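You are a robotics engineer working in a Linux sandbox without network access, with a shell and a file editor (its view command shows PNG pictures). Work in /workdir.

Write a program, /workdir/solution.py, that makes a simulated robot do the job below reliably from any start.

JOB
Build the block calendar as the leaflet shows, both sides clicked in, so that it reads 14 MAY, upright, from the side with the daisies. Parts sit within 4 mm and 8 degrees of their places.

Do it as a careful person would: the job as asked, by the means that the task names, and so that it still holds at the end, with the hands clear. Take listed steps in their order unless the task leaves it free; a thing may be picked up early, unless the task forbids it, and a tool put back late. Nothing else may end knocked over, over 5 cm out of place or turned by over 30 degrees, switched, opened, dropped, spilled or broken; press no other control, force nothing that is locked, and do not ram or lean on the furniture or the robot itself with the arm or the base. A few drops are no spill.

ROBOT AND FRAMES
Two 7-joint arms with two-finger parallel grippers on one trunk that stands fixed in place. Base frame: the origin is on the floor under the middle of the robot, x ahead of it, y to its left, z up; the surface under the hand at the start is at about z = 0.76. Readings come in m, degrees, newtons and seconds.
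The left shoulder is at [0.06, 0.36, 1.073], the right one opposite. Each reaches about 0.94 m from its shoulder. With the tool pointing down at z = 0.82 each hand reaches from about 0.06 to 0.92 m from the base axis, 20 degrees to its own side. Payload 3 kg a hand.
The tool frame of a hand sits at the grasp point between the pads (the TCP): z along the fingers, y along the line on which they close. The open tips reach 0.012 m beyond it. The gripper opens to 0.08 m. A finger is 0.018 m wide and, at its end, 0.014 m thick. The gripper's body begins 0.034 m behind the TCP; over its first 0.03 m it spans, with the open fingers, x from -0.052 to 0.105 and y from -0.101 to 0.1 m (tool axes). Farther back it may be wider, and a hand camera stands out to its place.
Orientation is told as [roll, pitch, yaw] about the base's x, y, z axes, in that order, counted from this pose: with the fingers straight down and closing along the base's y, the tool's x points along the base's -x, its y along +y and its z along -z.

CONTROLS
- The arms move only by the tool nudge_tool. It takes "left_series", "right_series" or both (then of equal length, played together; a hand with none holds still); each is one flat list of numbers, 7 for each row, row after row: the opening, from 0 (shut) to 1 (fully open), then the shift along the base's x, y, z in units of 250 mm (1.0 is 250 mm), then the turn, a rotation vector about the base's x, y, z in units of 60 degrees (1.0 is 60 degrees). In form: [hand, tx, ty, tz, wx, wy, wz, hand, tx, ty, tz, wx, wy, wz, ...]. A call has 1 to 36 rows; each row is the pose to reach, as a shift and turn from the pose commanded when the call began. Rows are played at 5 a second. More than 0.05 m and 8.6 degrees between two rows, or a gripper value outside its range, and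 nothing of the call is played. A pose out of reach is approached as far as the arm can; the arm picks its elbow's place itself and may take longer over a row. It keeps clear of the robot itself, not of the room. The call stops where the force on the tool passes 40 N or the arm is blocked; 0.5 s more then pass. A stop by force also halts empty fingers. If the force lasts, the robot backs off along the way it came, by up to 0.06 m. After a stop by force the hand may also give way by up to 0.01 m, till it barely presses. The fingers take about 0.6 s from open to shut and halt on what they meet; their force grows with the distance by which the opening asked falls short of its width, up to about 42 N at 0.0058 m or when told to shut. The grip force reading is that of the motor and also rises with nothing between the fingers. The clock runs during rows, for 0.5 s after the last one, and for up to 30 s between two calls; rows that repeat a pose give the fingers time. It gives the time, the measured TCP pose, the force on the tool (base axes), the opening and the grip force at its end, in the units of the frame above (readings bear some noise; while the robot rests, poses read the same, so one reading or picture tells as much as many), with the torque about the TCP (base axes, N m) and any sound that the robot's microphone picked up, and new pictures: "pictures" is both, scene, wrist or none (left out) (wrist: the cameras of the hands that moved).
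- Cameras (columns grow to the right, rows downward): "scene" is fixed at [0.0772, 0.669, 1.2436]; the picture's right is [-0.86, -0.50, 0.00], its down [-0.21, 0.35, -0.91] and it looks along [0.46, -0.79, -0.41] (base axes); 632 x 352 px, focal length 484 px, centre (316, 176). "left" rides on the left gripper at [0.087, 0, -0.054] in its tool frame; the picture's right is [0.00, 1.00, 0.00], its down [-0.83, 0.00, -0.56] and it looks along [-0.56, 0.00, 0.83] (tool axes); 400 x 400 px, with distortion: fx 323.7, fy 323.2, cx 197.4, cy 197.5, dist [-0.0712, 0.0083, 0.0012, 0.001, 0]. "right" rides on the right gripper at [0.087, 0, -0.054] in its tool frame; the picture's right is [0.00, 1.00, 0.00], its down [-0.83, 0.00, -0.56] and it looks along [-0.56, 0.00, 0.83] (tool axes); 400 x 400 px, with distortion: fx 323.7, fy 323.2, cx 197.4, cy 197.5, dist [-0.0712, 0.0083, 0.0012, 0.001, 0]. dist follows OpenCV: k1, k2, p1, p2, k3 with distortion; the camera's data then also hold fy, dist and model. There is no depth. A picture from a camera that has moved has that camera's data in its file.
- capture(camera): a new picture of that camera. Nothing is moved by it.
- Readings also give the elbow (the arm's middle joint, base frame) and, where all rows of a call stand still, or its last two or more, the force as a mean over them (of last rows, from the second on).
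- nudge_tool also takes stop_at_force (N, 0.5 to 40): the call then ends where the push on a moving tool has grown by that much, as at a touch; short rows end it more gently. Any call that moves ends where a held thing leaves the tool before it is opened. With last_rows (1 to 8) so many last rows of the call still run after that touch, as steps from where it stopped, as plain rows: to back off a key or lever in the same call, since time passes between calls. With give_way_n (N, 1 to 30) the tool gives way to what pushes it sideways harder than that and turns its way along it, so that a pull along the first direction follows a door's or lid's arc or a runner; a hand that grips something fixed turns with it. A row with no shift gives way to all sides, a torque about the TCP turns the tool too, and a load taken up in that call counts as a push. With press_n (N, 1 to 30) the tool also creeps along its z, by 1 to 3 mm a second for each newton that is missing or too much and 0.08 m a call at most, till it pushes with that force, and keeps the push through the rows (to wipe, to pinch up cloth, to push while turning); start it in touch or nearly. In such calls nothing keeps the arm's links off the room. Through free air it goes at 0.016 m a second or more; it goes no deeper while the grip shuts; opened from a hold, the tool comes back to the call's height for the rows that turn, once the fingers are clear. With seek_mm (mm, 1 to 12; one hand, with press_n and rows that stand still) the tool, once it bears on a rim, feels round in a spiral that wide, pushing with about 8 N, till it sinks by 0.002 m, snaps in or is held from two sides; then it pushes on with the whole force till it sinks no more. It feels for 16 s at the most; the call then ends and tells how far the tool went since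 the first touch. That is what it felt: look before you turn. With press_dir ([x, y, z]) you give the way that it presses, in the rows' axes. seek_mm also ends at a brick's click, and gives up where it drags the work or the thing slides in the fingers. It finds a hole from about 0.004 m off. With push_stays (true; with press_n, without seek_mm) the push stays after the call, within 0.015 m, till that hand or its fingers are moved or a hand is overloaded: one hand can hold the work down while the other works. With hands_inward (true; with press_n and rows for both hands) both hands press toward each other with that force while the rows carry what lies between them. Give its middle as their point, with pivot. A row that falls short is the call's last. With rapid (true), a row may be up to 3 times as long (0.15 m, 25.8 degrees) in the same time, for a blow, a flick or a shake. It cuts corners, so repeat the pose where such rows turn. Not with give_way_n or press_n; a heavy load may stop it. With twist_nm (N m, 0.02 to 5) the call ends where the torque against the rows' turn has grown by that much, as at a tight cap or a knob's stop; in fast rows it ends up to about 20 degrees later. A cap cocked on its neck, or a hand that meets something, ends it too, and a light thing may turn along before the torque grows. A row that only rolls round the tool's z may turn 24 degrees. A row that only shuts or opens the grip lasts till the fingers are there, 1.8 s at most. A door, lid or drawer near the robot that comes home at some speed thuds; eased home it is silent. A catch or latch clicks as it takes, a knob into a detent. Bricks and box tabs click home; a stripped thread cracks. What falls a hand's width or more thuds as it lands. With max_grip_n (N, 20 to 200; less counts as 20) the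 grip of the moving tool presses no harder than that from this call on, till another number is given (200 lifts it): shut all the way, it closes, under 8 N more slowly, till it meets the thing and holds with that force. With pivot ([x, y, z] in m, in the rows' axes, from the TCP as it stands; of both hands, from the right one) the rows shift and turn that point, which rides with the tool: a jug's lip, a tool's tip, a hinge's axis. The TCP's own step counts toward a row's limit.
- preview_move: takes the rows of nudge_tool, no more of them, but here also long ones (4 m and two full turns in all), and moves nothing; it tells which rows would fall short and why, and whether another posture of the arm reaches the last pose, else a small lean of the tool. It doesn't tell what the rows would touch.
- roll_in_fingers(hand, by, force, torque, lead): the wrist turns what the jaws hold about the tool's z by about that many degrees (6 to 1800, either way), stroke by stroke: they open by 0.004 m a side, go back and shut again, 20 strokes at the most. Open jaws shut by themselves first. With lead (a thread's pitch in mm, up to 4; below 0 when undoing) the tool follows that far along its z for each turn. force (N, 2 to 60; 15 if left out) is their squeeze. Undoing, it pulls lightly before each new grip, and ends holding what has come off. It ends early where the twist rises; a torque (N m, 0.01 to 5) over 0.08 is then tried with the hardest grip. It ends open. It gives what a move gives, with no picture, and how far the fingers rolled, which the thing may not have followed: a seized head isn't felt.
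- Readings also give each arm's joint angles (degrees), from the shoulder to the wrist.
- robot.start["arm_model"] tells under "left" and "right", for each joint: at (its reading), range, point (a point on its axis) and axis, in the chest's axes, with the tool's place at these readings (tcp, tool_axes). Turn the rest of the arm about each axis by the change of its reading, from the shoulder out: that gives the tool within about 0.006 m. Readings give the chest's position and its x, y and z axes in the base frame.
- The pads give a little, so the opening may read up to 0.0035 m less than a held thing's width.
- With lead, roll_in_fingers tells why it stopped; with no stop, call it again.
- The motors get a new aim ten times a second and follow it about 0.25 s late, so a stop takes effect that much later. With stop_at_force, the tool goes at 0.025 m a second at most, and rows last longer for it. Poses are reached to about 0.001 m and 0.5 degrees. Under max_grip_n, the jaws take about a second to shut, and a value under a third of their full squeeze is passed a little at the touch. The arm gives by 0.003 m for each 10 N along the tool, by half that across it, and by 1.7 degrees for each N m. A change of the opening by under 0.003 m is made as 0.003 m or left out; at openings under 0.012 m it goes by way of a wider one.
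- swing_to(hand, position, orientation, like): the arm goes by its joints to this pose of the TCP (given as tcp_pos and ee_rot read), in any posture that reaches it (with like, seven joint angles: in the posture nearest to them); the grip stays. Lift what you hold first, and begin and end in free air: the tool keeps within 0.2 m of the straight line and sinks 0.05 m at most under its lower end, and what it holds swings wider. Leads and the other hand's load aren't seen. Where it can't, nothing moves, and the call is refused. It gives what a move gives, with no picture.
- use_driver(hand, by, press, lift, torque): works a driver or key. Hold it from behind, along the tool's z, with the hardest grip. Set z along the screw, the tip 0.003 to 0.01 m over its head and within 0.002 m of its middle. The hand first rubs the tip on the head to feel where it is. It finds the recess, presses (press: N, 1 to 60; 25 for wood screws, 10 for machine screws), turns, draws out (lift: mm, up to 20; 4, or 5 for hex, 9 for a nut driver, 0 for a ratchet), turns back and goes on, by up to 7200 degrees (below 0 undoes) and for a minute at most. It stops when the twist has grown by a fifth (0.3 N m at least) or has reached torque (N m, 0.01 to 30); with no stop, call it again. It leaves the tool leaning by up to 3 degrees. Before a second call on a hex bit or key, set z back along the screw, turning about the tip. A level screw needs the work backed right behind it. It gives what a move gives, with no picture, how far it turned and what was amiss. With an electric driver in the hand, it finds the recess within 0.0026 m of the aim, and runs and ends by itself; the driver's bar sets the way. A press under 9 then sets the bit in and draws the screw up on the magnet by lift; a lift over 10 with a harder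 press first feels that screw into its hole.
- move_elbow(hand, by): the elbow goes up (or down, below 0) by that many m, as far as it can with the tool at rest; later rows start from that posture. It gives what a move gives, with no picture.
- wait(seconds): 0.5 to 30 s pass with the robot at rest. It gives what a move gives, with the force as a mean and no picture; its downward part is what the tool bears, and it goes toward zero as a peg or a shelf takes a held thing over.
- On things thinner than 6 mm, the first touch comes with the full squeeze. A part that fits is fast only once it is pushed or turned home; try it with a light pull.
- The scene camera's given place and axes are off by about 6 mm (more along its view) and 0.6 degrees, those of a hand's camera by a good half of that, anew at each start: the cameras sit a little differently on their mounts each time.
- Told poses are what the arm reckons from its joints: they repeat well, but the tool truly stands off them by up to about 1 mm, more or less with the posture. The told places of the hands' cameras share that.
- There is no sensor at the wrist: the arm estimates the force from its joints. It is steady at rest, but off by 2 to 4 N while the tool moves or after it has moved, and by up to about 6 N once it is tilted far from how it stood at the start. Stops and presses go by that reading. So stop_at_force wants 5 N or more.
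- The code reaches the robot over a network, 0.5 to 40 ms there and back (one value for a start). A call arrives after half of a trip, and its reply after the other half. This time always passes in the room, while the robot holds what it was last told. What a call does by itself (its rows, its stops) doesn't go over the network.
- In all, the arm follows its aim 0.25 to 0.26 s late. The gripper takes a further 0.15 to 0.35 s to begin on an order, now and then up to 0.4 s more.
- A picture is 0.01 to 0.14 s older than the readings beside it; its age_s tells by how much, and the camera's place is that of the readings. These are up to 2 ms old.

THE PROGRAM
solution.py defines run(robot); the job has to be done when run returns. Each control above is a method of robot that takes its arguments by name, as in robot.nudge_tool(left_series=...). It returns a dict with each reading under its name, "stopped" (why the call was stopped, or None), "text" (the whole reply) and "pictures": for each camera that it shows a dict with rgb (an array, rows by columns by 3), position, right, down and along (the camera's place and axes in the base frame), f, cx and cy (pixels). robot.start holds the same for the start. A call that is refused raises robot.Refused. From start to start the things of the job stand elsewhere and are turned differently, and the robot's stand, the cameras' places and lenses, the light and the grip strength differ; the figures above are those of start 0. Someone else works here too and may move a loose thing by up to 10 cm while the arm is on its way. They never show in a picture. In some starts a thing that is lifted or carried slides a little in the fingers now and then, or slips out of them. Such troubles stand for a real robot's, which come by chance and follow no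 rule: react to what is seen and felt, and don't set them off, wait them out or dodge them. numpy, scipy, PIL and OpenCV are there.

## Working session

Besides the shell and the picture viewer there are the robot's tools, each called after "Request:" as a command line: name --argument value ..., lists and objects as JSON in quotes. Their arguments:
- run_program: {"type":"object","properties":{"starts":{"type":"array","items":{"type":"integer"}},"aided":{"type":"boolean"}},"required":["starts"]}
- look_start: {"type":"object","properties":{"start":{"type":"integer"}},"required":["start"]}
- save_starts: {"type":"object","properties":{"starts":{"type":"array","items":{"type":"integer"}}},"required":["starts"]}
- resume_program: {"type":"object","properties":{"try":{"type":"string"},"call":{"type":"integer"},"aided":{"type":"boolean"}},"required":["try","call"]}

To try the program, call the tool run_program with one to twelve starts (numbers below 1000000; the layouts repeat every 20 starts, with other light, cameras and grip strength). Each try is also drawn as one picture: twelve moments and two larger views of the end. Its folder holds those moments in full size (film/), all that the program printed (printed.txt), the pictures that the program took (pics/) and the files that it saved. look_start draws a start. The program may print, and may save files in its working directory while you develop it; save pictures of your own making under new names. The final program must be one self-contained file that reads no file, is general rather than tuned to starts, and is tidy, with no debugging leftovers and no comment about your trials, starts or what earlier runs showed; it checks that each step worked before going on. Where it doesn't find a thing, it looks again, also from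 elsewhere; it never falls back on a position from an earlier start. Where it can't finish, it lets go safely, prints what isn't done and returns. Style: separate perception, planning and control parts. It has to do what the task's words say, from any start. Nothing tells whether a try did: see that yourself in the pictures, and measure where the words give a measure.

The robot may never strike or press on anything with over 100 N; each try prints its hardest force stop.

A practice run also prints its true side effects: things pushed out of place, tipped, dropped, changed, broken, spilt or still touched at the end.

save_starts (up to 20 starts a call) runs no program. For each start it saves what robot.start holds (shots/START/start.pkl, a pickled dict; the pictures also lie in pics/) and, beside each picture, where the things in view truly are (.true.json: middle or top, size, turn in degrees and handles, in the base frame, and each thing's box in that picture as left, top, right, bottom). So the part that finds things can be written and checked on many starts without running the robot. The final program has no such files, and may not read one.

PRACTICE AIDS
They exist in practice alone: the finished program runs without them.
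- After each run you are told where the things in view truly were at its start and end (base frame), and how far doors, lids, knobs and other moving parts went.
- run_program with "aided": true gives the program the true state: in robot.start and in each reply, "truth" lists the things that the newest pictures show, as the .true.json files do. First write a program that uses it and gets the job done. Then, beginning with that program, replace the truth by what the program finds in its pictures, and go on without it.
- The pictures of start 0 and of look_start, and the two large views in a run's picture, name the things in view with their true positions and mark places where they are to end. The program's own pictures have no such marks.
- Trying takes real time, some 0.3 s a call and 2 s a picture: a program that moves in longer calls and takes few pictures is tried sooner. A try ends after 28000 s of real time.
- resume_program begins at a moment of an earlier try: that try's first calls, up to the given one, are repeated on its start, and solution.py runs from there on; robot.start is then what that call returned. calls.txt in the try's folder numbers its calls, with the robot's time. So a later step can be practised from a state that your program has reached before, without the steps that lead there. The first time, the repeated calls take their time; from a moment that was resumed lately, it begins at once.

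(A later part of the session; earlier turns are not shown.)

Request:
run_program --starts '[171,172,173,174,175,176,177,178,179,180,181,182]' --aided false

```text
start 171: the program ran to its end; ended at 691 s after 347 calls; force stops 0; side effects: none; picture: runs/051_start171/film.png
truly, at the start (base frame, m): green month bar middle [0.489, -0.289, 0.772], turned 38.0 degrees; orange month bar middle [0.595, -0.246, 0.772], turned -105.0 degrees; yellow month bar middle [0.555, -0.178, 0.772], turned -168.0 degrees; pink date cube middle [0.544, 0.237, 0.785], turned 60.0 degrees; blue date cube middle [0.466, 0.07, 0.785], turned 126.0 degrees; calendar roof middle [0.47, -0.09, 0.771], turned -90.0 degrees; calendar side middle [0.615, 0.183, 0.809], turned -90.0 degrees; calendar side middle [0.615, 0.137, 0.809], turned -90.0 degrees; calendar plinth middle [0.577, -0.04, 0.78], turned -90.0 degrees; teal work board middle [0.545, -0.04, 0.77], turned -90.0 degrees; calendar leaflet middle [0.776, -0.041, 0.893], turned -90.0 degrees; box lid middle [0.77, -0.41, 0.857], turned -90.0 degrees; lilac crystal pen middle [0.805, 0.298, 0.774], turned 85.0 degrees; white pencil middle [0.825, 0.287, 0.774], turned 83.0 degrees; black twin marker middle [0.836, 0.274, 0.775], turned 83.0 degrees; beaded pen middle [0.855, 0.258, 0.775], turned 85.0 degrees
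truly, at the end (base frame, m): yellow month bar middle [0.577, -0.042, 0.788], turned -90.0 degrees; pink date cube middle [0.589, -0.022, 0.813], turned -90.0 degrees; blue date cube middle [0.589, -0.062, 0.813], turned -90.0 degrees; calendar roof middle [0.589, -0.042, 0.842], turned -91.0 degrees; calendar side middle [0.589, 0.001, 0.811], turned -91.0 degrees; calendar side middle [0.588, -0.085, 0.811], turned -90.0 degrees; box lid middle [0.77, -0.41, 0.857], turned -90.0 degrees; floral pocket mirror middle [0.741, 0.505, 0.765], turned -130.0 degrees; gift box middle [0.77, -0.41, 0.808], turned -90.0 degrees
truly, parts that move: lemon print bag clip lever turns from 0 (shut) to 20 (open) degrees: -0 at the start, -0 to -0 on the way, -0 at the end; top right drawer cabinet drawer slides from 0 (shut) to 315 (open) mm: 0 at the start, 0 to 0 on the way, 0 at the end; embosser lever turns from -22 (shut) to 2 (open) degrees: -22 at the start, -22 to -22 on the way, -22 at the end; grey floral bag clip lever turns from 0 (shut) to 20 (open) degrees: -0 at the start, -0 to -0 on the way, -0 at the end; biscuit clip lever turns from 0 (shut) to 16 (open) degrees: -0 at the start, -0 to -0 on the way, -0 at the end
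Trying again: the right side slipped out of the fingers.
The right side is in its place.
The left side is in its place.
The green bar is in its place.
The orange bar is in its place.
The yellow bar is in its place.
Trying again: the pink cube slipped out of the fingers.
The pink cube is in its place.
Trying again: the blue cube isn't where it was.
The blue cube is in its place.
The roof is in its place.
The calendar is built and reads 14 MAY.

start 172: the program ran to its end; ended at 584 s after 293 calls; force stops 0; side effects: none; picture: runs/051_start172/film.png
truly, at the start (base frame, m): green month bar middle [0.795, -0.183, 0.766], turned -88.0 degrees; orange month bar middle [0.56, 0.129, 0.772], turned 113.0 degrees; yellow month bar middle [0.668, -0.03, 0.772], turned -42.0 degrees; pink date cube middle [0.608, 0.367, 0.785], turned -92.0 degrees; blue date cube middle [0.703, 0.205, 0.785], turned -111.0 degrees; calendar roof middle [0.579, -0.19, 0.771], turned 98.0 degrees; calendar side middle [0.715, 0.333, 0.809], turned -90.0 degrees; calendar side middle [0.715, 0.287, 0.809], turned -90.0 degrees; teal work board middle [0.645, 0.11, 0.77], turned -90.0 degrees; box lid middle [0.87, -0.26, 0.857], turned -90.0 degrees; calendar plinth middle [0.677, 0.11, 0.78], turned -90.0 degrees; gift box middle [0.87, -0.26, 0.808], turned -90.0 degrees; blue card offcut middle [0.91, -0.12, 0.76], turned -28.0 degrees; calendar leaflet middle [0.876, 0.109, 0.893], turned -90.0 degrees
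truly, at the end (base frame, m): yellow month bar middle [0.679, 0.112, 0.788], turned -91.0 degrees; pink date cube middle [0.691, 0.132, 0.813], turned -91.0 degrees; blue date cube middle [0.691, 0.093, 0.813], turned -91.0 degrees; calendar roof middle [0.691, 0.113, 0.842], turned 89.0 degrees; calendar side middle [0.692, 0.155, 0.811], turned -91.0 degrees; calendar side middle [0.69, 0.07, 0.811], turned -91.0 degrees
truly, parts that move: lemon print bag clip lever turns from 0 (shut) to 20 (open) degrees: -0 at the start, -0 to -0 on the way, -0 at the end; top right drawer cabinet drawer slides from 0 (shut) to 315 (open) mm: 0 at the start, 0 to 0 on the way, 0 at the end; second right drawer cabinet drawer slides from 0 (shut) to 315 (open) mm: 0 at the start, 0 to 0 on the way, 0 at the end; biscuit clip lever turns from 0 (shut) to 16 (open) degrees: -0 at the start, -0 to -0 on the way, -0 at the end; embosser lever turns from -22 (shut) to 2 (open) degrees: -22 at the start, -22 to -22 on the way, -22 at the end; label maker print key slides from 0 (shut) to 2 (open) mm: -0 at the start, -0 to -0 on the way, -0 at the end
The right side is in its place.
The left side is in its place.
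The green bar is in its place.
The orange bar is in its place.
The yellow bar is in its place.
The pink cube is in its place.
The blue cube is in its place.
The roof is in its place.
The calendar is built and reads 14 MAY.

start 173: the program ran to its end; ended at 493 s after 248 calls; force stops 0; side effects: none; picture: runs/051_start173/film.png
truly, at the start (base frame, m): green month bar middle [0.63, -0.26, 0.772], turned -105.0 degrees; orange month bar middle [0.668, -0.004, 0.772], turned -13.0 degrees; yellow month bar middle [0.779, -0.228, 0.772], turned 21.0 degrees; pink date cube middle [0.633, 0.068, 0.785], turned -89.0 degrees; blue date cube middle [0.733, 0.149, 0.785], turned -89.0 degrees; calendar roof middle [0.67, -0.09, 0.771], turned -90.0 degrees; calendar side middle [0.815, 0.183, 0.809], turned -90.0 degrees; calendar side middle [0.815, 0.137, 0.809], turned -90.0 degrees; teal work board middle [0.745, -0.04, 0.77], turned -90.0 degrees; calendar plinth middle [0.777, -0.04, 0.78], turned -90.0 degrees
truly, at the end (base frame, m): pink date cube middle [0.789, -0.023, 0.813], turned -90.0 degrees; blue date cube middle [0.789, -0.062, 0.813], turned -90.0 degrees; calendar roof middle [0.789, -0.043, 0.842], turned -90.0 degrees; calendar side middle [0.789, 0.0, 0.811], turned -90.0 degrees; calendar side middle [0.789, -0.085, 0.811], turned -90.0 degrees
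truly, parts that move: lemon print bag clip lever turns from 0 (shut) to 20 (open) degrees: -0 at the start, -0 to -0 on the way, -0 at the end; top right drawer cabinet drawer slides from 0 (shut) to 315 (open) mm: 0 at the start, 0 to 0 on the way, 0 at the end; embosser lever turns from -22 (shut) to 2 (open) degrees: -22 at the start, -22 to -22 on the way, -22 at the end; grey floral bag clip lever turns from 0 (shut) to 20 (open) degrees: -0 at the start, -0 to -0 on the way, -0 at the end; second right drawer cabinet drawer slides from 0 (shut) to 315 (open) mm: 0 at the start, 0 to 0 on the way, 0 at the end
The right side is in its place.
The left side is in its place.
The green bar is in its place.
The orange bar is in its place.
The yellow bar is in its place.
The pink cube is in its place.
The blue cube is in its place.
The roof is in its place.
The calendar is built and reads 14 MAY.

start 174: the program ran to its end; ended at 514 s after 255 calls; force stops 0; side effects: none; picture: runs/051_start174/film.png
truly, at the start (base frame, m): green month bar middle [0.615, -0.264, 0.772], turned 175.0 degrees; orange month bar middle [0.608, -0.145, 0.772], turned 32.0 degrees; yellow month bar middle [0.505, -0.277, 0.772], turned -140.0 degrees; pink date cube middle [0.461, 0.279, 0.785], turned 161.0 degrees; blue date cube middle [0.582, 0.12, 0.785], turned 81.0 degrees; calendar roof middle [0.478, -0.079, 0.771], turned 68.0 degrees; calendar side middle [0.615, 0.233, 0.809], turned -90.0 degrees; calendar side middle [0.615, 0.187, 0.809], turned -90.0 degrees; box lid middle [0.77, -0.36, 0.857], turned -90.0 degrees; gift box middle [0.77, -0.36, 0.808], turned -90.0 degrees; blue card offcut middle [0.81, -0.22, 0.76], turned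 -28.0 degrees; long marker cap middle [0.771, 0.332, 0.775], turned 83.0 degrees; calendar leaflet middle [0.776, 0.009, 0.893], turned -90.0 degrees; calendar plinth middle [0.577, 0.01, 0.78], turned -90.0 degrees; lilac crystal pen middle [0.805, 0.348, 0.774], turned 85.0 degrees; teal work board middle [0.545, 0.01, 0.77], turned -90.0 degrees
truly, at the end (base frame, m): yellow month bar middle [0.575, 0.008, 0.788], turned -90.0 degrees; pink date cube middle [0.588, 0.027, 0.813], turned -90.0 degrees; blue date cube middle [0.587, -0.012, 0.813], turned -90.0 degrees; calendar roof middle [0.587, 0.008, 0.842], turned 90.0 degrees; calendar side middle [0.587, 0.051, 0.811], turned -90.0 degrees; calendar side middle [0.587, -0.035, 0.811], turned -90.0 degrees; floral pocket mirror middle [0.741, 0.555, 0.765], turned -130.0 degrees; box lid middle [0.77, -0.36, 0.857], turned -90.0 degrees
truly, parts that move: embosser lever turns from -22 (shut) to 2 (open) degrees: -22 at the start, -22 to -22 on the way, -22 at the end; lemon print bag clip lever turns from 0 (shut) to 20 (open) degrees: -0 at the start, -0 to -0 on the way, -0 at the end; top right drawer cabinet drawer slides from 0 (shut) to 315 (open) mm: 0 at the start, 0 to 0 on the way, 0 at the end; second right drawer cabinet drawer slides from 0 (shut) to 315 (open) mm: 0 at the start, 0 to 0 on the way, 0 at the end; biscuit clip lever turns from 0 (shut) to 16 (open) degrees: -0 at the start, -0 to -0 on the way, -0 at the end
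The right side is in its place.
The left side is in its place.
The green bar is in its place.
The orange bar is in its place.
The yellow bar is in its place.
The pink cube is in its place.
The blue cube is in its place.
The roof is in its place.
The calendar is built and reads 14 MAY.

start 175: the program ran to its end; ended at 566 s after 288 calls; force stops 0; side effects: none; picture: runs/051_start175/film.png
truly, at the start (base frame, m): green month bar middle [0.533, -0.161, 0.772], turned 61.0 degrees; orange month bar middle [0.545, -0.03, 0.772], turned 18.0 degrees; yellow month bar middle [0.418, 0.025, 0.772], turned -93.0 degrees; pink date cube middle [0.562, 0.266, 0.785], turned 90.0 degrees; blue date cube middle [0.475, 0.252, 0.785], turned 122.0 degrees; calendar roof middle [0.47, 0.06, 0.771], turned -90.0 degrees; calendar side middle [0.615, 0.333, 0.809], turned -90.0 degrees; calendar side middle [0.615, 0.287, 0.809], turned -90.0 degrees; calendar plinth middle [0.577, 0.11, 0.78], turned -90.0 degrees; teal work board middle [0.545, 0.11, 0.77], turned -90.0 degrees; box lid middle [0.77, -0.26, 0.857], turned -90.0 degrees; calendar leaflet middle [0.776, 0.109, 0.893], turned -90.0 degrees; lilac crystal pen middle [0.805, 0.448, 0.774], turned 85.0 degrees; white pencil middle [0.825, 0.437, 0.774], turned 83.0 degrees; lemon print bag clip lever middle [0.777, 0.532, 0.781], turned to -0.0 degrees (shut 0.0, open 20.0); black twin marker middle [0.836, 0.424, 0.775], turned 83.0 degrees
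truly, at the end (base frame, m): yellow month bar middle [0.576, 0.109, 0.788], turned -90.0 degrees; pink date cube middle [0.588, 0.129, 0.813], turned -89.0 degrees; blue date cube middle [0.589, 0.09, 0.813], turned -90.0 degrees; calendar roof middle [0.588, 0.11, 0.842], turned -89.0 degrees; calendar side middle [0.587, 0.153, 0.811], turned -90.0 degrees; calendar side middle [0.588, 0.067, 0.811], turned -90.0 degrees; grey floral bag clip lever middle [0.77, 0.568, 0.781], turned to -0.0 degrees (shut 0.0, open 20.0); lemon print bag clip lever middle [0.777, 0.532, 0.781], turned to -0.0 degrees (shut 0.0, open 20.0)
truly, parts that move: lemon print bag clip lever turns from 0 (shut) to 20 (open) degrees: -0 at the start, -0 to -0 on the way, -0 at the end; top right drawer cabinet drawer slides from 0 (shut) to 315 (open) mm: 0 at the start, 0 to 0 on the way, 0 at the end; embosser lever turns from -22 (shut) to 2 (open) degrees: -22 at the start, -22 to -22 on the way, -22 at the end; second right drawer cabinet drawer slides from 0 (shut) to 315 (open) mm: 0 at the start, 0 to 0 on the way, 0 at the end; biscuit clip lever turns from 0 (shut) to 16 (open) degrees: -0 at the start, -0 to -0 on the way, -0 at the end; grey floral bag clip lever turns from 0 (shut) to 20 (open) degrees: -0 at the start, -0 to -0 on the way, -0 at the end
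The right side is in its place.
The left side is in its place.
The green bar is in its place.
Trying again: the orange bar isn't where it was.
The orange bar is in its place.
The yellow bar is in its place.
The pink cube is in its place.
The blue cube is in its place.
Trying again: the roof slipped out of the fingers.
The roof is in its place.
The calendar is built and reads 14 MAY.

start 176: the program ran to its end; ended at 564 s after 277 calls; force stops 0; side effects: none; picture: runs/051_start176/film.png
truly, at the start (base frame, m): green month bar middle [0.447, -0.179, 0.772], turned -81.0 degrees; orange month bar middle [0.512, 0.017, 0.772], turned 100.0 degrees; yellow month bar middle [0.579, -0.195, 0.772], turned 135.0 degrees; pink date cube middle [0.557, 0.392, 0.785], turned -43.0 degrees; blue date cube middle [0.585, -0.01, 0.785], turned 130.0 degrees; calendar roof middle [0.47, 0.134, 0.771], turned -127.0 degrees; calendar side middle [0.615, 0.333, 0.809], turned -90.0 degrees; calendar side middle [0.615, 0.287, 0.809], turned -90.0 degrees; box lid middle [0.77, -0.26, 0.857], turned -90.0 degrees; gift box middle [0.77, -0.26, 0.808], turned -90.0 degrees; blue card offcut middle [0.81, -0.12, 0.76], turned -28.0 degrees; calendar plinth middle [0.577, 0.11, 0.78], turned -90.0 degrees; calendar leaflet middle [0.776, 0.109, 0.893], turned -90.0 degrees; teal work board middle [0.545, 0.11, 0.77], turned -90.0 degrees; embosser lever middle [0.94, -0.16, 0.822], turned to -22.0 degrees (shut -22.0, open 2.0); long marker cap middle [0.771, 0.432, 0.775], turned 83.0 degrees
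truly, at the end (base frame, m): green month bar middle [0.601, 0.108, 0.788], turned -90.0 degrees; orange month bar middle [0.588, 0.108, 0.788], turned 90.0 degrees; yellow month bar middle [0.576, 0.108, 0.788], turned -90.0 degrees; pink date cube middle [0.588, 0.128, 0.813], turned -90.0 degrees; blue date cube middle [0.588, 0.089, 0.813], turned -90.0 degrees; calendar roof middle [0.588, 0.108, 0.842], turned -90.0 degrees; calendar side middle [0.588, 0.151, 0.811], turned -90.0 degrees; calendar side middle [0.588, 0.065, 0.811], turned -90.0 degrees; lemon print bag clip lever middle [0.778, 0.532, 0.781], turned to -0.0 degrees (shut 0.0, open 20.0)
truly, parts that move: embosser lever turns from -22 (shut) to 2 (open) degrees: -22 at the start, -22 to -22 on the way, -22 at the end; lemon print bag clip lever turns from 0 (shut) to 20 (open) degrees: -0 at the start, -0 to -0 on the way, -0 at the end; top right drawer cabinet drawer slides from 0 (shut) to 315 (open) mm: 0 at the start, 0 to 0 on the way, 0 at the end; biscuit clip lever turns from 0 (shut) to 16 (open) degrees: -0 at the start, -0 to -0 on the way, -0 at the end; second right drawer cabinet drawer slides from 0 (shut) to 315 (open) mm: 0 at the start, 0 to 0 on the way, 0 at the end; label maker print key slides from 0 (shut) to 2 (open) mm: -0 at the start, -0 to -0 on the way, -0 at the end
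The right side is in its place.
The left side is in its place.
The green bar is in its place.
Trying again: the orange bar slipped out of the fingers.
The orange bar is in its place.
Trying again: there is no way to move the yellow bar.
Trying again: there is no way to move the yellow bar.
Trying again: there is no way to move the yellow bar.
Trying again: there is no way to move the yellow bar.
Trying again: there is no way to move the yellow bar.
Trying again: there is no way to move the yellow bar.
The yellow bar is in its place.
The pink cube is in its place.
The blue cube is in its place.
The roof is in its place.
The calendar is built and reads 14 MAY.

start 177: the program ran to its end; ended at 521 s after 273 calls; force stops 0; side effects: none; picture: runs/051_start177/film.png
truly, at the start (base frame, m): green month bar middle [0.463, -0.151, 0.772], turned -116.0 degrees; orange month bar middle [0.614, -0.03, 0.772], turned 46.0 degrees; yellow month bar middle [0.612, -0.196, 0.772], turned -162.0 degrees; pink date cube middle [0.442, 0.254, 0.785], turned -12.0 degrees; blue date cube middle [0.462, 0.366, 0.785], turned 40.0 degrees; calendar roof middle [0.47, 0.06, 0.771], turned -90.0 degrees; calendar side middle [0.615, 0.333, 0.809], turned -90.0 degrees; calendar side middle [0.615, 0.287, 0.809], turned -90.0 degrees; box lid middle [0.77, -0.26, 0.857], turned -90.0 degrees; gift box middle [0.77, -0.26, 0.808], turned -90.0 degrees; blue card offcut middle [0.81, -0.12, 0.76], turned -28.0 degrees; calendar leaflet middle [0.776, 0.109, 0.893], turned -90.0 degrees; calendar plinth middle [0.577, 0.11, 0.78], turned -90.0 degrees; long marker cap middle [0.771, 0.432, 0.775], turned 83.0 degrees; teal work board middle [0.545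, 0.11, 0.77], turned -90.0 degrees; embosser lever middle [0.94, -0.16, 0.822], turned to -22.0 degrees (shut -22.0, open 2.0)
truly, at the end (base frame, m): yellow month bar middle [0.575, 0.111, 0.788], turned -91.0 degrees; pink date cube middle [0.587, 0.131, 0.813], turned -91.0 degrees; blue date cube middle [0.587, 0.092, 0.813], turned -91.0 degrees; calendar roof middle [0.587, 0.112, 0.842], turned -91.0 degrees; calendar side middle [0.588, 0.154, 0.811], turned -91.0 degrees; calendar side middle [0.586, 0.069, 0.811], turned -90.0 degrees; grey floral bag clip lever middle [0.77, 0.568, 0.781], turned to -0.0 degrees (shut 0.0, open 20.0); lemon print bag clip lever middle [0.778, 0.532, 0.781], turned to -0.0 degrees (shut 0.0, open 20.0)
truly, parts that move: embosser lever turns from -22 (shut) to 2 (open) degrees: -22 at the start, -22 to -22 on the way, -22 at the end; lemon print bag clip lever turns from 0 (shut) to 20 (open) degrees: -0 at the start, -0 to -0 on the way, -0 at the end; top right drawer cabinet drawer slides from 0 (shut) to 315 (open) mm: 0 at the start, 0 to 0 on the way, 0 at the end; second right drawer cabinet drawer slides from 0 (shut) to 315 (open) mm: 0 at the start, 0 to 0 on the way, 0 at the end; biscuit clip lever turns from 0 (shut) to 16 (open) degrees: -0 at the start, -0 to -0 on the way, -0 at the end; grey floral bag clip lever turns from 0 (shut) to 20 (open) degrees: -0 at the start, -0 to -0 on the way, -0 at the end
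The right side is in its place.
The left side is in its place.
The green bar is in its place.
The orange bar is in its place.
The yellow bar is in its place.
Trying again: the fingers didn't close on the pink cube.
The pink cube is in its place.
The blue cube is in its place.
The roof is in its place.
The calendar is built and reads 14 MAY.

start 178: the program ran to its end; ended at 594 s after 297 calls; force stops 0; side effects: none; picture: runs/051_start178/film.png
truly, at the start (base frame, m): green month bar middle [0.602, -0.037, 0.772], turned 31.0 degrees; orange month bar middle [0.759, -0.068, 0.772], turned 94.0 degrees; yellow month bar middle [0.691, -0.169, 0.772], turned 15.0 degrees; pink date cube middle [0.569, 0.329, 0.785], turned 161.0 degrees; blue date cube middle [0.714, -0.034, 0.785], turned -165.0 degrees; calendar roof middle [0.6, 0.196, 0.771], turned -28.0 degrees; calendar side middle [0.715, 0.283, 0.809], turned -90.0 degrees; calendar side middle [0.715, 0.237, 0.809], turned -90.0 degrees; box lid middle [0.87, -0.31, 0.857], turned -90.0 degrees; gift box middle [0.87, -0.31, 0.808], turned -90.0 degrees; teal work board middle [0.645, 0.06, 0.77], turned -90.0 degrees; calendar plinth middle [0.677, 0.06, 0.78], turned -90.0 degrees; blue card offcut middle [0.91, -0.171, 0.76], turned -28.0 degrees
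truly, at the end (base frame, m): yellow month bar middle [0.677, 0.058, 0.788], turned -90.0 degrees; pink date cube middle [0.69, 0.078, 0.813], turned -90.0 degrees; blue date cube middle [0.689, 0.039, 0.813], turned -90.0 degrees; calendar roof middle [0.689, 0.059, 0.842], turned -90.0 degrees; calendar side middle [0.689, 0.101, 0.811], turned -90.0 degrees; calendar side middle [0.689, 0.015, 0.811], turned -90.0 degrees
truly, parts that move: lemon print bag clip lever turns from 0 (shut) to 20 (open) degrees: -0 at the start, -0 to -0 on the way, -0 at the end; top right drawer cabinet drawer slides from 0 (shut) to 315 (open) mm: 0 at the start, 0 to 0 on the way, 0 at the end; embosser lever turns from -22 (shut) to 2 (open) degrees: -22 at the start, -22 to -22 on the way, -22 at the end; second right drawer cabinet drawer slides from 0 (shut) to 315 (open) mm: 0 at the start, 0 to 0 on the way, 0 at the end; grey floral bag clip lever turns from 0 (shut) to 20 (open) degrees: -0 at the start, -0 to -0 on the way, -0 at the end
The right side is in its place.
The left side is in its place.
The green bar is in its place.
The orange bar is in its place.
The yellow bar is in its place.
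The pink cube is in its place.
The blue cube is in its place.
The roof is in its place.
The calendar is built and reads 14 MAY.

start 179: the program ran to its end; ended at 557 s after 292 calls; force stops 0; side effects: none; picture: runs/051_start179/film.png
truly, at the start (base frame, m): green month bar middle [0.638, -0.077, 0.772], turned -113.0 degrees; orange month bar middle [0.696, -0.249, 0.772], turned -83.0 degrees; yellow month bar middle [0.568, 0.11, 0.772], turned 10.0 degrees; pink date cube middle [0.543, 0.192, 0.785], turned -83.0 degrees; blue date cube middle [0.697, 0.335, 0.785], turned -55.0 degrees; calendar roof middle [0.57, 0.01, 0.771], turned -90.0 degrees; calendar side middle [0.715, 0.283, 0.809], turned -90.0 degrees; calendar side middle [0.715, 0.237, 0.809], turned -90.0 degrees; calendar plinth middle [0.677, 0.06, 0.78], turned -90.0 degrees; teal work board middle [0.645, 0.06, 0.77], turned -90.0 degrees; box lid middle [0.87, -0.31, 0.857], turned -90.0 degrees; calendar leaflet middle [0.876, 0.059, 0.893], turned -90.0 degrees; gift box middle [0.87, -0.31, 0.808], turned -90.0 degrees
truly, at the end (base frame, m): yellow month bar middle [0.679, 0.06, 0.788], turned -90.0 degrees; pink date cube middle [0.691, 0.078, 0.813], turned -90.0 degrees; blue date cube middle [0.69, 0.039, 0.813], turned -90.0 degrees; calendar roof middle [0.691, 0.059, 0.842], turned -90.0 degrees; calendar side middle [0.69, 0.102, 0.811], turned -90.0 degrees; calendar side middle [0.691, 0.016, 0.811], turned -90.0 degrees
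truly, parts that move: lemon print bag clip lever turns from 0 (shut) to 20 (open) degrees: -0 at the start, -0 to -0 on the way, -0 at the end; top right drawer cabinet drawer slides from 0 (shut) to 315 (open) mm: 0 at the start, 0 to 0 on the way, 0 at the end; embosser lever turns from -22 (shut) to 2 (open) degrees: -22 at the start, -22 to -22 on the way, -22 at the end; grey floral bag clip lever turns from 0 (shut) to 20 (open) degrees: -0 at the start, -0 to -0 on the way, -0 at the end; second right drawer cabinet drawer slides from 0 (shut) to 315 (open) mm: 0 at the start, 0 to 0 on the way, 0 at the end
The right side is in its place.
The left side is in its place.
The green bar is in its place.
Trying again: the orange bar slipped out of the fingers.
The orange bar is in its place.
The yellow bar is in its place.
The pink cube is in its place.
The blue cube is in its place.
The roof is in its place.
The calendar is built and reads 14 MAY.

start 180: the program ran to its end; ended at 626 s after 305 calls; force stops 0; side effects: none; picture: runs/051_start180/film.png
truly, at the start (base frame, m): green month bar middle [0.471, -0.348, 0.772], turned -19.0 degrees; orange month bar middle [0.647, -0.184, 0.772], turned -85.0 degrees; yellow month bar middle [0.639, 0.007, 0.772], turned -84.0 degrees; pink date cube middle [0.485, 0.022, 0.785], turned 163.0 degrees; blue date cube middle [0.589, 0.283, 0.783], turned 50.0 degrees; calendar roof middle [0.462, -0.202, 0.771], turned 108.0 degrees; calendar side middle [0.615, 0.183, 0.809], turned -90.0 degrees; calendar side middle [0.615, 0.137, 0.809], turned -90.0 degrees; long marker cap middle [0.771, 0.282, 0.775], turned 83.0 degrees; lemon print bag clip lever middle [0.778, 0.382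, 0.781], turned to -0.0 degrees (shut 0.0, open 20.0); box lid middle [0.77, -0.41, 0.857], turned -90.0 degrees; lilac crystal pen middle [0.805, 0.298, 0.774], turned 85.0 degrees; lemon print bag clip middle [0.78, 0.383, 0.775], turned -69.0 degrees; grey floral bag clip lever middle [0.77, 0.418, 0.781], turned to -0.0 degrees (shut 0.0, open 20.0); white pencil middle [0.825, 0.287, 0.774], turned 83.0 degrees; teal highlighter middle [0.829, 0.329, 0.776], turned 82.0 degrees
truly, at the end (base frame, m): yellow month bar middle [0.577, -0.041, 0.788], turned -91.0 degrees; pink date cube middle [0.59, -0.022, 0.813], turned -91.0 degrees; blue date cube middle [0.589, -0.061, 0.813], turned -91.0 degrees; calendar roof middle [0.59, -0.041, 0.842], turned 89.0 degrees; calendar side middle [0.59, 0.001, 0.811], turned -91.0 degrees; calendar side middle [0.588, -0.084, 0.811], turned -91.0 degrees; box lid middle [0.77, -0.41, 0.857], turned -90.0 degrees; gift box middle [0.77, -0.41, 0.808], turned -90.0 degrees
truly, parts that move: lemon print bag clip lever turns from 0 (shut) to 20 (open) degrees: -0 at the start, -0 to -0 on the way, -0 at the end; grey floral bag clip lever turns from 0 (shut) to 20 (open) degrees: -0 at the start, -0 to -0 on the way, -0 at the end; embosser lever turns from -22 (shut) to 2 (open) degrees: -22 at the start, -22 to -22 on the way, -22 at the end; top right drawer cabinet drawer slides from 0 (shut) to 315 (open) mm: 0 at the start, 0 to 0 on the way, 0 at the end; second right drawer cabinet drawer slides from 0 (shut) to 315 (open) mm: 0 at the start, 0 to 0 on the way, 0 at the end; biscuit clip lever turns from 0 (shut) to 16 (open) degrees: -0 at the start, -0 to -0 on the way, -0 at the end
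The right side is in its place.
The left side is in its place.
The green bar is in its place.
The orange bar is in its place.
The yellow bar is in its place.
The pink cube is in its place.
The blue cube is in its place.
The roof is in its place.
The calendar is built and reads 14 MAY.

start 181: the program ran to its end; ended at 2598 s after 1096 calls; force stops 0; side effects: none; picture: runs/051_start181/film.png
truly, at the start (base frame, m): green month bar middle [0.644, -0.269, 0.772], turned 106.0 degrees; orange month bar middle [0.774, -0.223, 0.772], turned 69.0 degrees; yellow month bar middle [0.721, -0.116, 0.772], turned -140.0 degrees; pink date cube middle [0.7, 0.287, 0.785], turned -34.0 degrees; blue date cube middle [0.728, 0.118, 0.785], turned 49.0 degrees; calendar roof middle [0.625, 0.014, 0.771], turned -75.0 degrees; calendar side middle [0.765, 0.233, 0.809], turned -90.0 degrees; calendar side middle [0.765, 0.187, 0.809], turned -90.0 degrees; teal work board middle [0.695, 0.01, 0.77], turned -90.0 degrees; calendar plinth middle [0.727, 0.01, 0.78], turned -90.0 degrees; long marker cap middle [0.921, 0.332, 0.775], turned 83.0 degrees; calendar leaflet middle [0.926, 0.009, 0.893], turned -90.0 degrees; lilac crystal pen middle [0.955, 0.348, 0.774], turned 85.0 degrees; lemon print bag clip lever middle [0.928, 0.432, 0.781], turned to -0.0 degrees (shut 0.0, open 20.0); box lid middle [0.92, -0.36, 0.857], turned -90.0 degrees; white pencil middle [0.975, 0.336, 0.774], turned 83.0 degrees
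truly, at the end (base frame, m): green month bar middle [0.644, -0.269, 0.772], turned 106.0 degrees; orange month bar middle [0.774, -0.223, 0.772], turned 69.0 degrees; pink date cube middle [0.7, 0.287, 0.785], turned -34.0 degrees; blue date cube middle [0.728, 0.118, 0.785], turned 49.0 degrees
truly, parts that move: lemon print bag clip lever turns from 0 (shut) to 20 (open) degrees: -0 at the start, -0 to -0 on the way, -0 at the end; top right drawer cabinet drawer slides from 0 (shut) to 315 (open) mm: 0 at the start, 0 to 0 on the way, 0 at the end; correction tape supply reel turns from 0 (shut) to 360 (open) degrees: -0 at the start, -0 to -0 on the way, -0 at the end; grey floral bag clip lever turns from 0 (shut) to 20 (open) degrees: -0 at the start, -0 to -0 on the way, -0 at the end; embosser lever turns from -22 (shut) to 2 (open) degrees: -22 at the start, -22 to -22 on the way, -22 at the end; second right drawer cabinet drawer slides from 0 (shut) to 315 (open) mm: 0 at the start, 0 to 0 on the way, 0 at the end; biscuit clip lever turns from 0 (shut) to 16 (open) degrees: -0 at the start, -0 to -0 on the way, -0 at the end; crystal pen top turns from 0 (shut) to 180 (open) degrees: -0 at the start, -0 to -0 on the way, -0 at the end
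Trying again: the right side slipped out of the fingers.
Trying again: the right side isn't seen well enough.
Trying again: the right side isn't seen well enough.
Trying again: the right side isn't seen well enough.
Trying again: the right side isn't where it was.
The right side is in its place.
Trying again: the left side isn't seen well enough.
Trying again: the left side isn't seen well enough.
Trying again: the left side isn't seen well enough.
Trying again: the left side isn't seen well enough.
Trying again: the left side isn't seen well enough.
Trying again: the left side isn't seen well enough.
Trying again: the left side isn't seen well enough.
Trying again: the left side isn't seen well enough.
Trying again: the left side isn't seen well enough.
Trying again: the left side isn't seen well enough.
Trying again: the left side isn't seen well enough.
Trying again: the left side isn't seen well enough.
Trying again: the left side isn't seen well enough.
Not finished, as the left side isn't seen well enough. Not in place: left side, green bar, orange bar, yellow bar, pink cube, blue cube, roof.

start 182: the program ran to its end; ended at 689 s after 357 calls; force stops 0; side effects: none; picture: runs/051_start182/film.png
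truly, at the start (base frame, m): green month bar middle [0.749, -0.284, 0.772], turned 83.0 degrees; orange month bar middle [0.573, -0.041, 0.772], turned -29.0 degrees; yellow month bar middle [0.572, -0.196, 0.772], turned 115.0 degrees; pink date cube middle [0.632, -0.149, 0.785], turned 95.0 degrees; blue date cube middle [0.596, 0.227, 0.785], turned -105.0 degrees; calendar roof middle [0.581, -0.336, 0.771], turned -2.0 degrees; calendar side middle [0.715, 0.183, 0.809], turned -90.0 degrees; calendar side middle [0.715, 0.137, 0.809], turned -90.0 degrees; calendar plinth middle [0.677, -0.04, 0.78], turned -90.0 degrees; box lid middle [0.87, -0.41, 0.857], turned -90.0 degrees; teal work board middle [0.645, -0.04, 0.77], turned -90.0 degrees; calendar leaflet middle [0.876, -0.041, 0.893], turned -90.0 degrees; gift box middle [0.87, -0.41, 0.808], turned -90.0 degrees; blue card offcut middle [0.91, -0.271, 0.76], turned -28.0 degrees; embosser lever middle [1.04, -0.31, 0.822], turned to -22.0 degrees (shut -22.0, open 2.0)
truly, at the end (base frame, m): yellow month bar middle [0.683, -0.043, 0.788], turned -87.0 degrees; pink date cube middle [0.694, -0.023, 0.813], turned -88.0 degrees; blue date cube middle [0.696, -0.062, 0.813], turned -87.0 degrees; calendar roof middle [0.695, -0.043, 0.842], turned 93.0 degrees; calendar side middle [0.693, 0.0, 0.811], turned -88.0 degrees; calendar side middle [0.697, -0.085, 0.811], turned -87.0 degrees
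truly, parts that move: embosser lever turns from -22 (shut) to 2 (open) degrees: -22 at the start, -22 to -22 on the way, -22 at the end; lemon print bag clip lever turns from 0 (shut) to 20 (open) degrees: -0 at the start, -0 to -0 on the way, -0 at the end; top right drawer cabinet drawer slides from 0 (shut) to 315 (open) mm: 0 at the start, 0 to 0 on the way, 0 at the end; biscuit clip lever turns from 0 (shut) to 16 (open) degrees: -0 at the start, -0 to -0 on the way, -0 at the end; second right drawer cabinet drawer slides from 0 (shut) to 315 (open) mm: 0 at the start, 0 to 0 on the way, 0 at the end
The right side is in its place.
The left side is in its place.
Trying again: the green bar isn't where it was.
The green bar is in its place.
Trying again: the orange bar isn't where it was.
Trying again: the orange bar isn't where it was.
The orange bar is in its place.
The yellow bar is in its place.
The pink cube is in its place.
The blue cube is in its place.
The roof is in its place.
The calendar is built and reads 14 MAY.
```

```bash
cd /workdir && ls runs/051_start181 | head -20 && ls runs/051_start181/pics | wc -l && head -150 runs/051_start181/calls.txt | cut -c1-150; cat dev/pp.py
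```

```text
calls.txt
film
film.png
pics
printed.txt
solution.py
988
1 1.8 s nudge_tool
2 1.8 s capture
3 3.5 s nudge_tool
4 3.5 s capture
5 7.0 s nudge_tool
6 9.0 s nudge_tool
7 9.0 s capture
8 11.2 s nudge_tool
9 11.2 s capture
10 16.2 s nudge_tool
11 16.2 s capture
12 19.4 s nudge_tool
13 19.4 s capture
14 22.5 s nudge_tool
15 22.5 s capture
16 26.5 s nudge_tool
17 26.5 s capture
18 29.9 s nudge_tool
19 29.9 s capture
20 33.0 s nudge_tool
21 33.1 s capture
22 36.6 s nudge_tool
23 36.6 s capture
24 42.5 s nudge_tool
25 45.9 s nudge_tool
26 48.8 s nudge_tool
27 48.8 s capture
28 51.0 s nudge_tool
29 51.0 s capture
30 56.4 s nudge_tool
31 56.4 s capture
32 59.6 s nudge_tool
33 59.6 s capture
34 62.7 s nudge_tool
35 62.8 s capture
36 66.7 s nudge_tool
37 66.7 s capture
38 70.1 s nudge_tool
39 70.1 s capture
40 73.3 s nudge_tool
41 73.3 s capture
42 76.4 s nudge_tool
43 76.5 s capture
44 86.3 s nudge_tool
45 86.3 s capture
46 92.7 s nudge_tool
47 96.0 s nudge_tool
48 99.8 s nudge_tool
49 99.8 s capture
50 101.6 s nudge_tool
51 102.5 s nudge_tool
52 106.2 s nudge_tool
53 107.4 s nudge_tool
54 108.3 s nudge_tool
55 110.4 s nudge_tool
56 114.0 s nudge_tool
57 116.5 s nudge_tool
58 117.9 s nudge_tool
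59 118.8 s nudge_tool
60 118.9 s capture
61 119.8 s capture
62 122.8 s nudge_tool
63 122.8 s capture
64 125.0 s nudge_tool
65 125.0 s capture
66 127.4 s nudge_tool
67 127.4 s capture
68 136.2 s nudge_tool
69 139.9 s nudge_tool
70 140.0 s capture
71 142.1 s nudge_tool
72 142.2 s capture
73 144.5 s nudge_tool
74 144.5 s capture
75 152.5 s nudge_tool
76 154.2 s nudge_tool
77 154.3 s capture
78 155.0 s capture
79 156.7 s capture
80 161.2 s nudge_tool
81 161.2 s capture
82 162.0 s capture
83 164.2 s nudge_tool
84 164.2 s capture
85 166.6 s nudge_tool
86 166.6 s capture
87 175.5 s nudge_tool
88 177.0 s nudge_tool
89 180.8 s nudge_tool
90 180.8 s capture
91 184.6 s nudge_tool
92 186.0 s swing_to
93 188.9 s nudge_tool
94 189.0 s capture
95 191.3 s nudge_tool
96 191.4 s capture
97 201.2 s nudge_tool
98 201.3 s capture
99 204.8 s nudge_tool
100 204.8 s capture
101 207.5 s nudge_tool
102 207.6 s capture
103 209.7 s nudge_tool
104 209.7 s capture
105 212.1 s nudge_tool
106 212.1 s capture
107 221.3 s nudge_tool
108 225.0 s nudge_tool
109 225.1 s capture
110 228.8 s nudge_tool
111 230.9 s swing_to
112 233.8 s nudge_tool
113 233.9 s capture
114 236.2 s nudge_tool
115 236.2 s capture
116 241.3 s nudge_tool
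117 241.3 s capture
118 248.4 s nudge_tool
119 250.9 s nudge_tool
120 250.9 s capture
121 255.2 s nudge_tool
122 255.2 s capture
123 260.9 s nudge_tool
124 260.9 s capture
125 262.0 s capture
126 264.2 s nudge_tool
127 264.2 s capture
128 266.6 s nudge_tool
129 266.6 s capture
130 274.6 s nudge_tool
131 276.6 s nudge_tool
132 280.3 s nudge_tool
133 280.3 s capture
134 282.5 s nudge_tool
135 282.5 s capture
136 284.9 s nudge_tool
137 284.9 s capture
138 295.1 s nudge_tool
139 295.1 s capture
140 296.1 s capture
141 300.3 s nudge_tool
142 300.3 s capture
143 305.8 s nudge_tool
144 305.8 s capture
145 310.0 s nudge_tool
146 310.1 s capture
147 311.1 s capture
148 313.5 s nudge_tool
149 313.5 s capture
150 315.5 s nudge_tool
import sys,glob,cv2,numpy as np
run=glob.glob('/workdir/runs/'+sys.argv[1])[0]; ims=[]
for a in sys.argv[2:]:
    f=glob.glob('%s/pics/%03d_*.png'%(run,int(a)))[0]; im=cv2.imread(f)
    im=np.uint8(255*(im/255.)**.7); cv2.putText(im,a,(5,20),0,.7,(255,255,255),2); ims.append(im)
while len(ims)%3 and len(ims)>3: ims.append(ims[0]*0)
cv2.imwrite('/workdir/dev/m.png',np.vstack([np.hstack(ims[i:i+3]) for i in range(0,len(ims),3)]))
```

View /workdir/runs/051_start181/film.png

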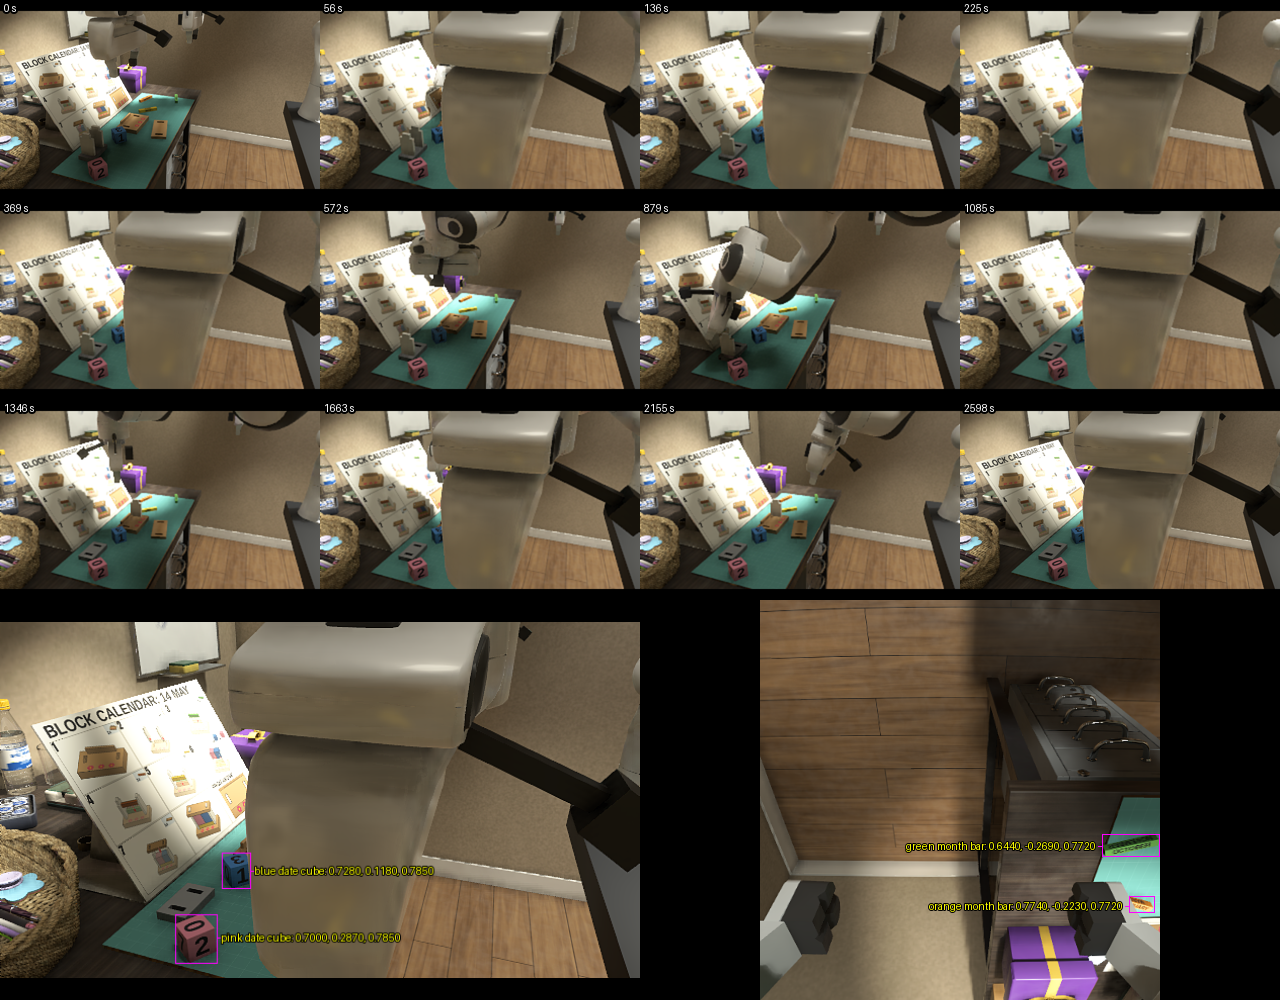

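```bash
cd /workdir && ls runs/051_start181/pics | grep png | head -80 | tr '\n' ' '; ls runs/051_start181/film
```

```text
000_left.png 000_right.png 000_scene.png 002_left.png 004_right.png 008_left.png 010_left.png 013_left.png 015_left.png 018_left.png 020_left.png 023_left.png 025_left.png 028_left.png 034_right.png 036_right.png 039_right.png 041_right.png 044_right.png 046_right.png 049_right.png 051_right.png 054_right.png 057_right.png 063_left.png 076_left.png 077_left.png 080_left.png 082_left.png 084_left.png 088_right.png 090_right.png 093_right.png 097_right.png 098_right.png 099_right.png 1001_right.png 1003_right.png 1005_right.png 1008_left.png 1010_left.png 1012_left.png 1014_left.png 1016_left.png 1018_left.png 1020_left.png 1021_left.png 1024_left.png 1026_left.png 1028_left.png 102_right.png 1031_right.png 1035_right.png 1037_right.png 103_right.png 1040_left.png 1042_left.png 1044_left.png 1046_left.png 1048_left.png 1050_left.png 1052_left.png 1053_left.png 1055_left.png 1057_left.png 1059_left.png 105_right.png 1062_right.png 1064_right.png 1066_right.png 1069_left.png 1071_left.png 1073_left.png 1074_left.png 1077_left.png 1079_left.png 107_right.png 1081_left.png 1084_right.png 1086_right.png 00_0s.png
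01_56s.png
02_136s.png
03_225s.png
04_369s.png
05_572s.png
06_879s.png
07_1085s.png
08_1346s.png
09_1663s.png
10_2155s.png
11_2598s.png
```

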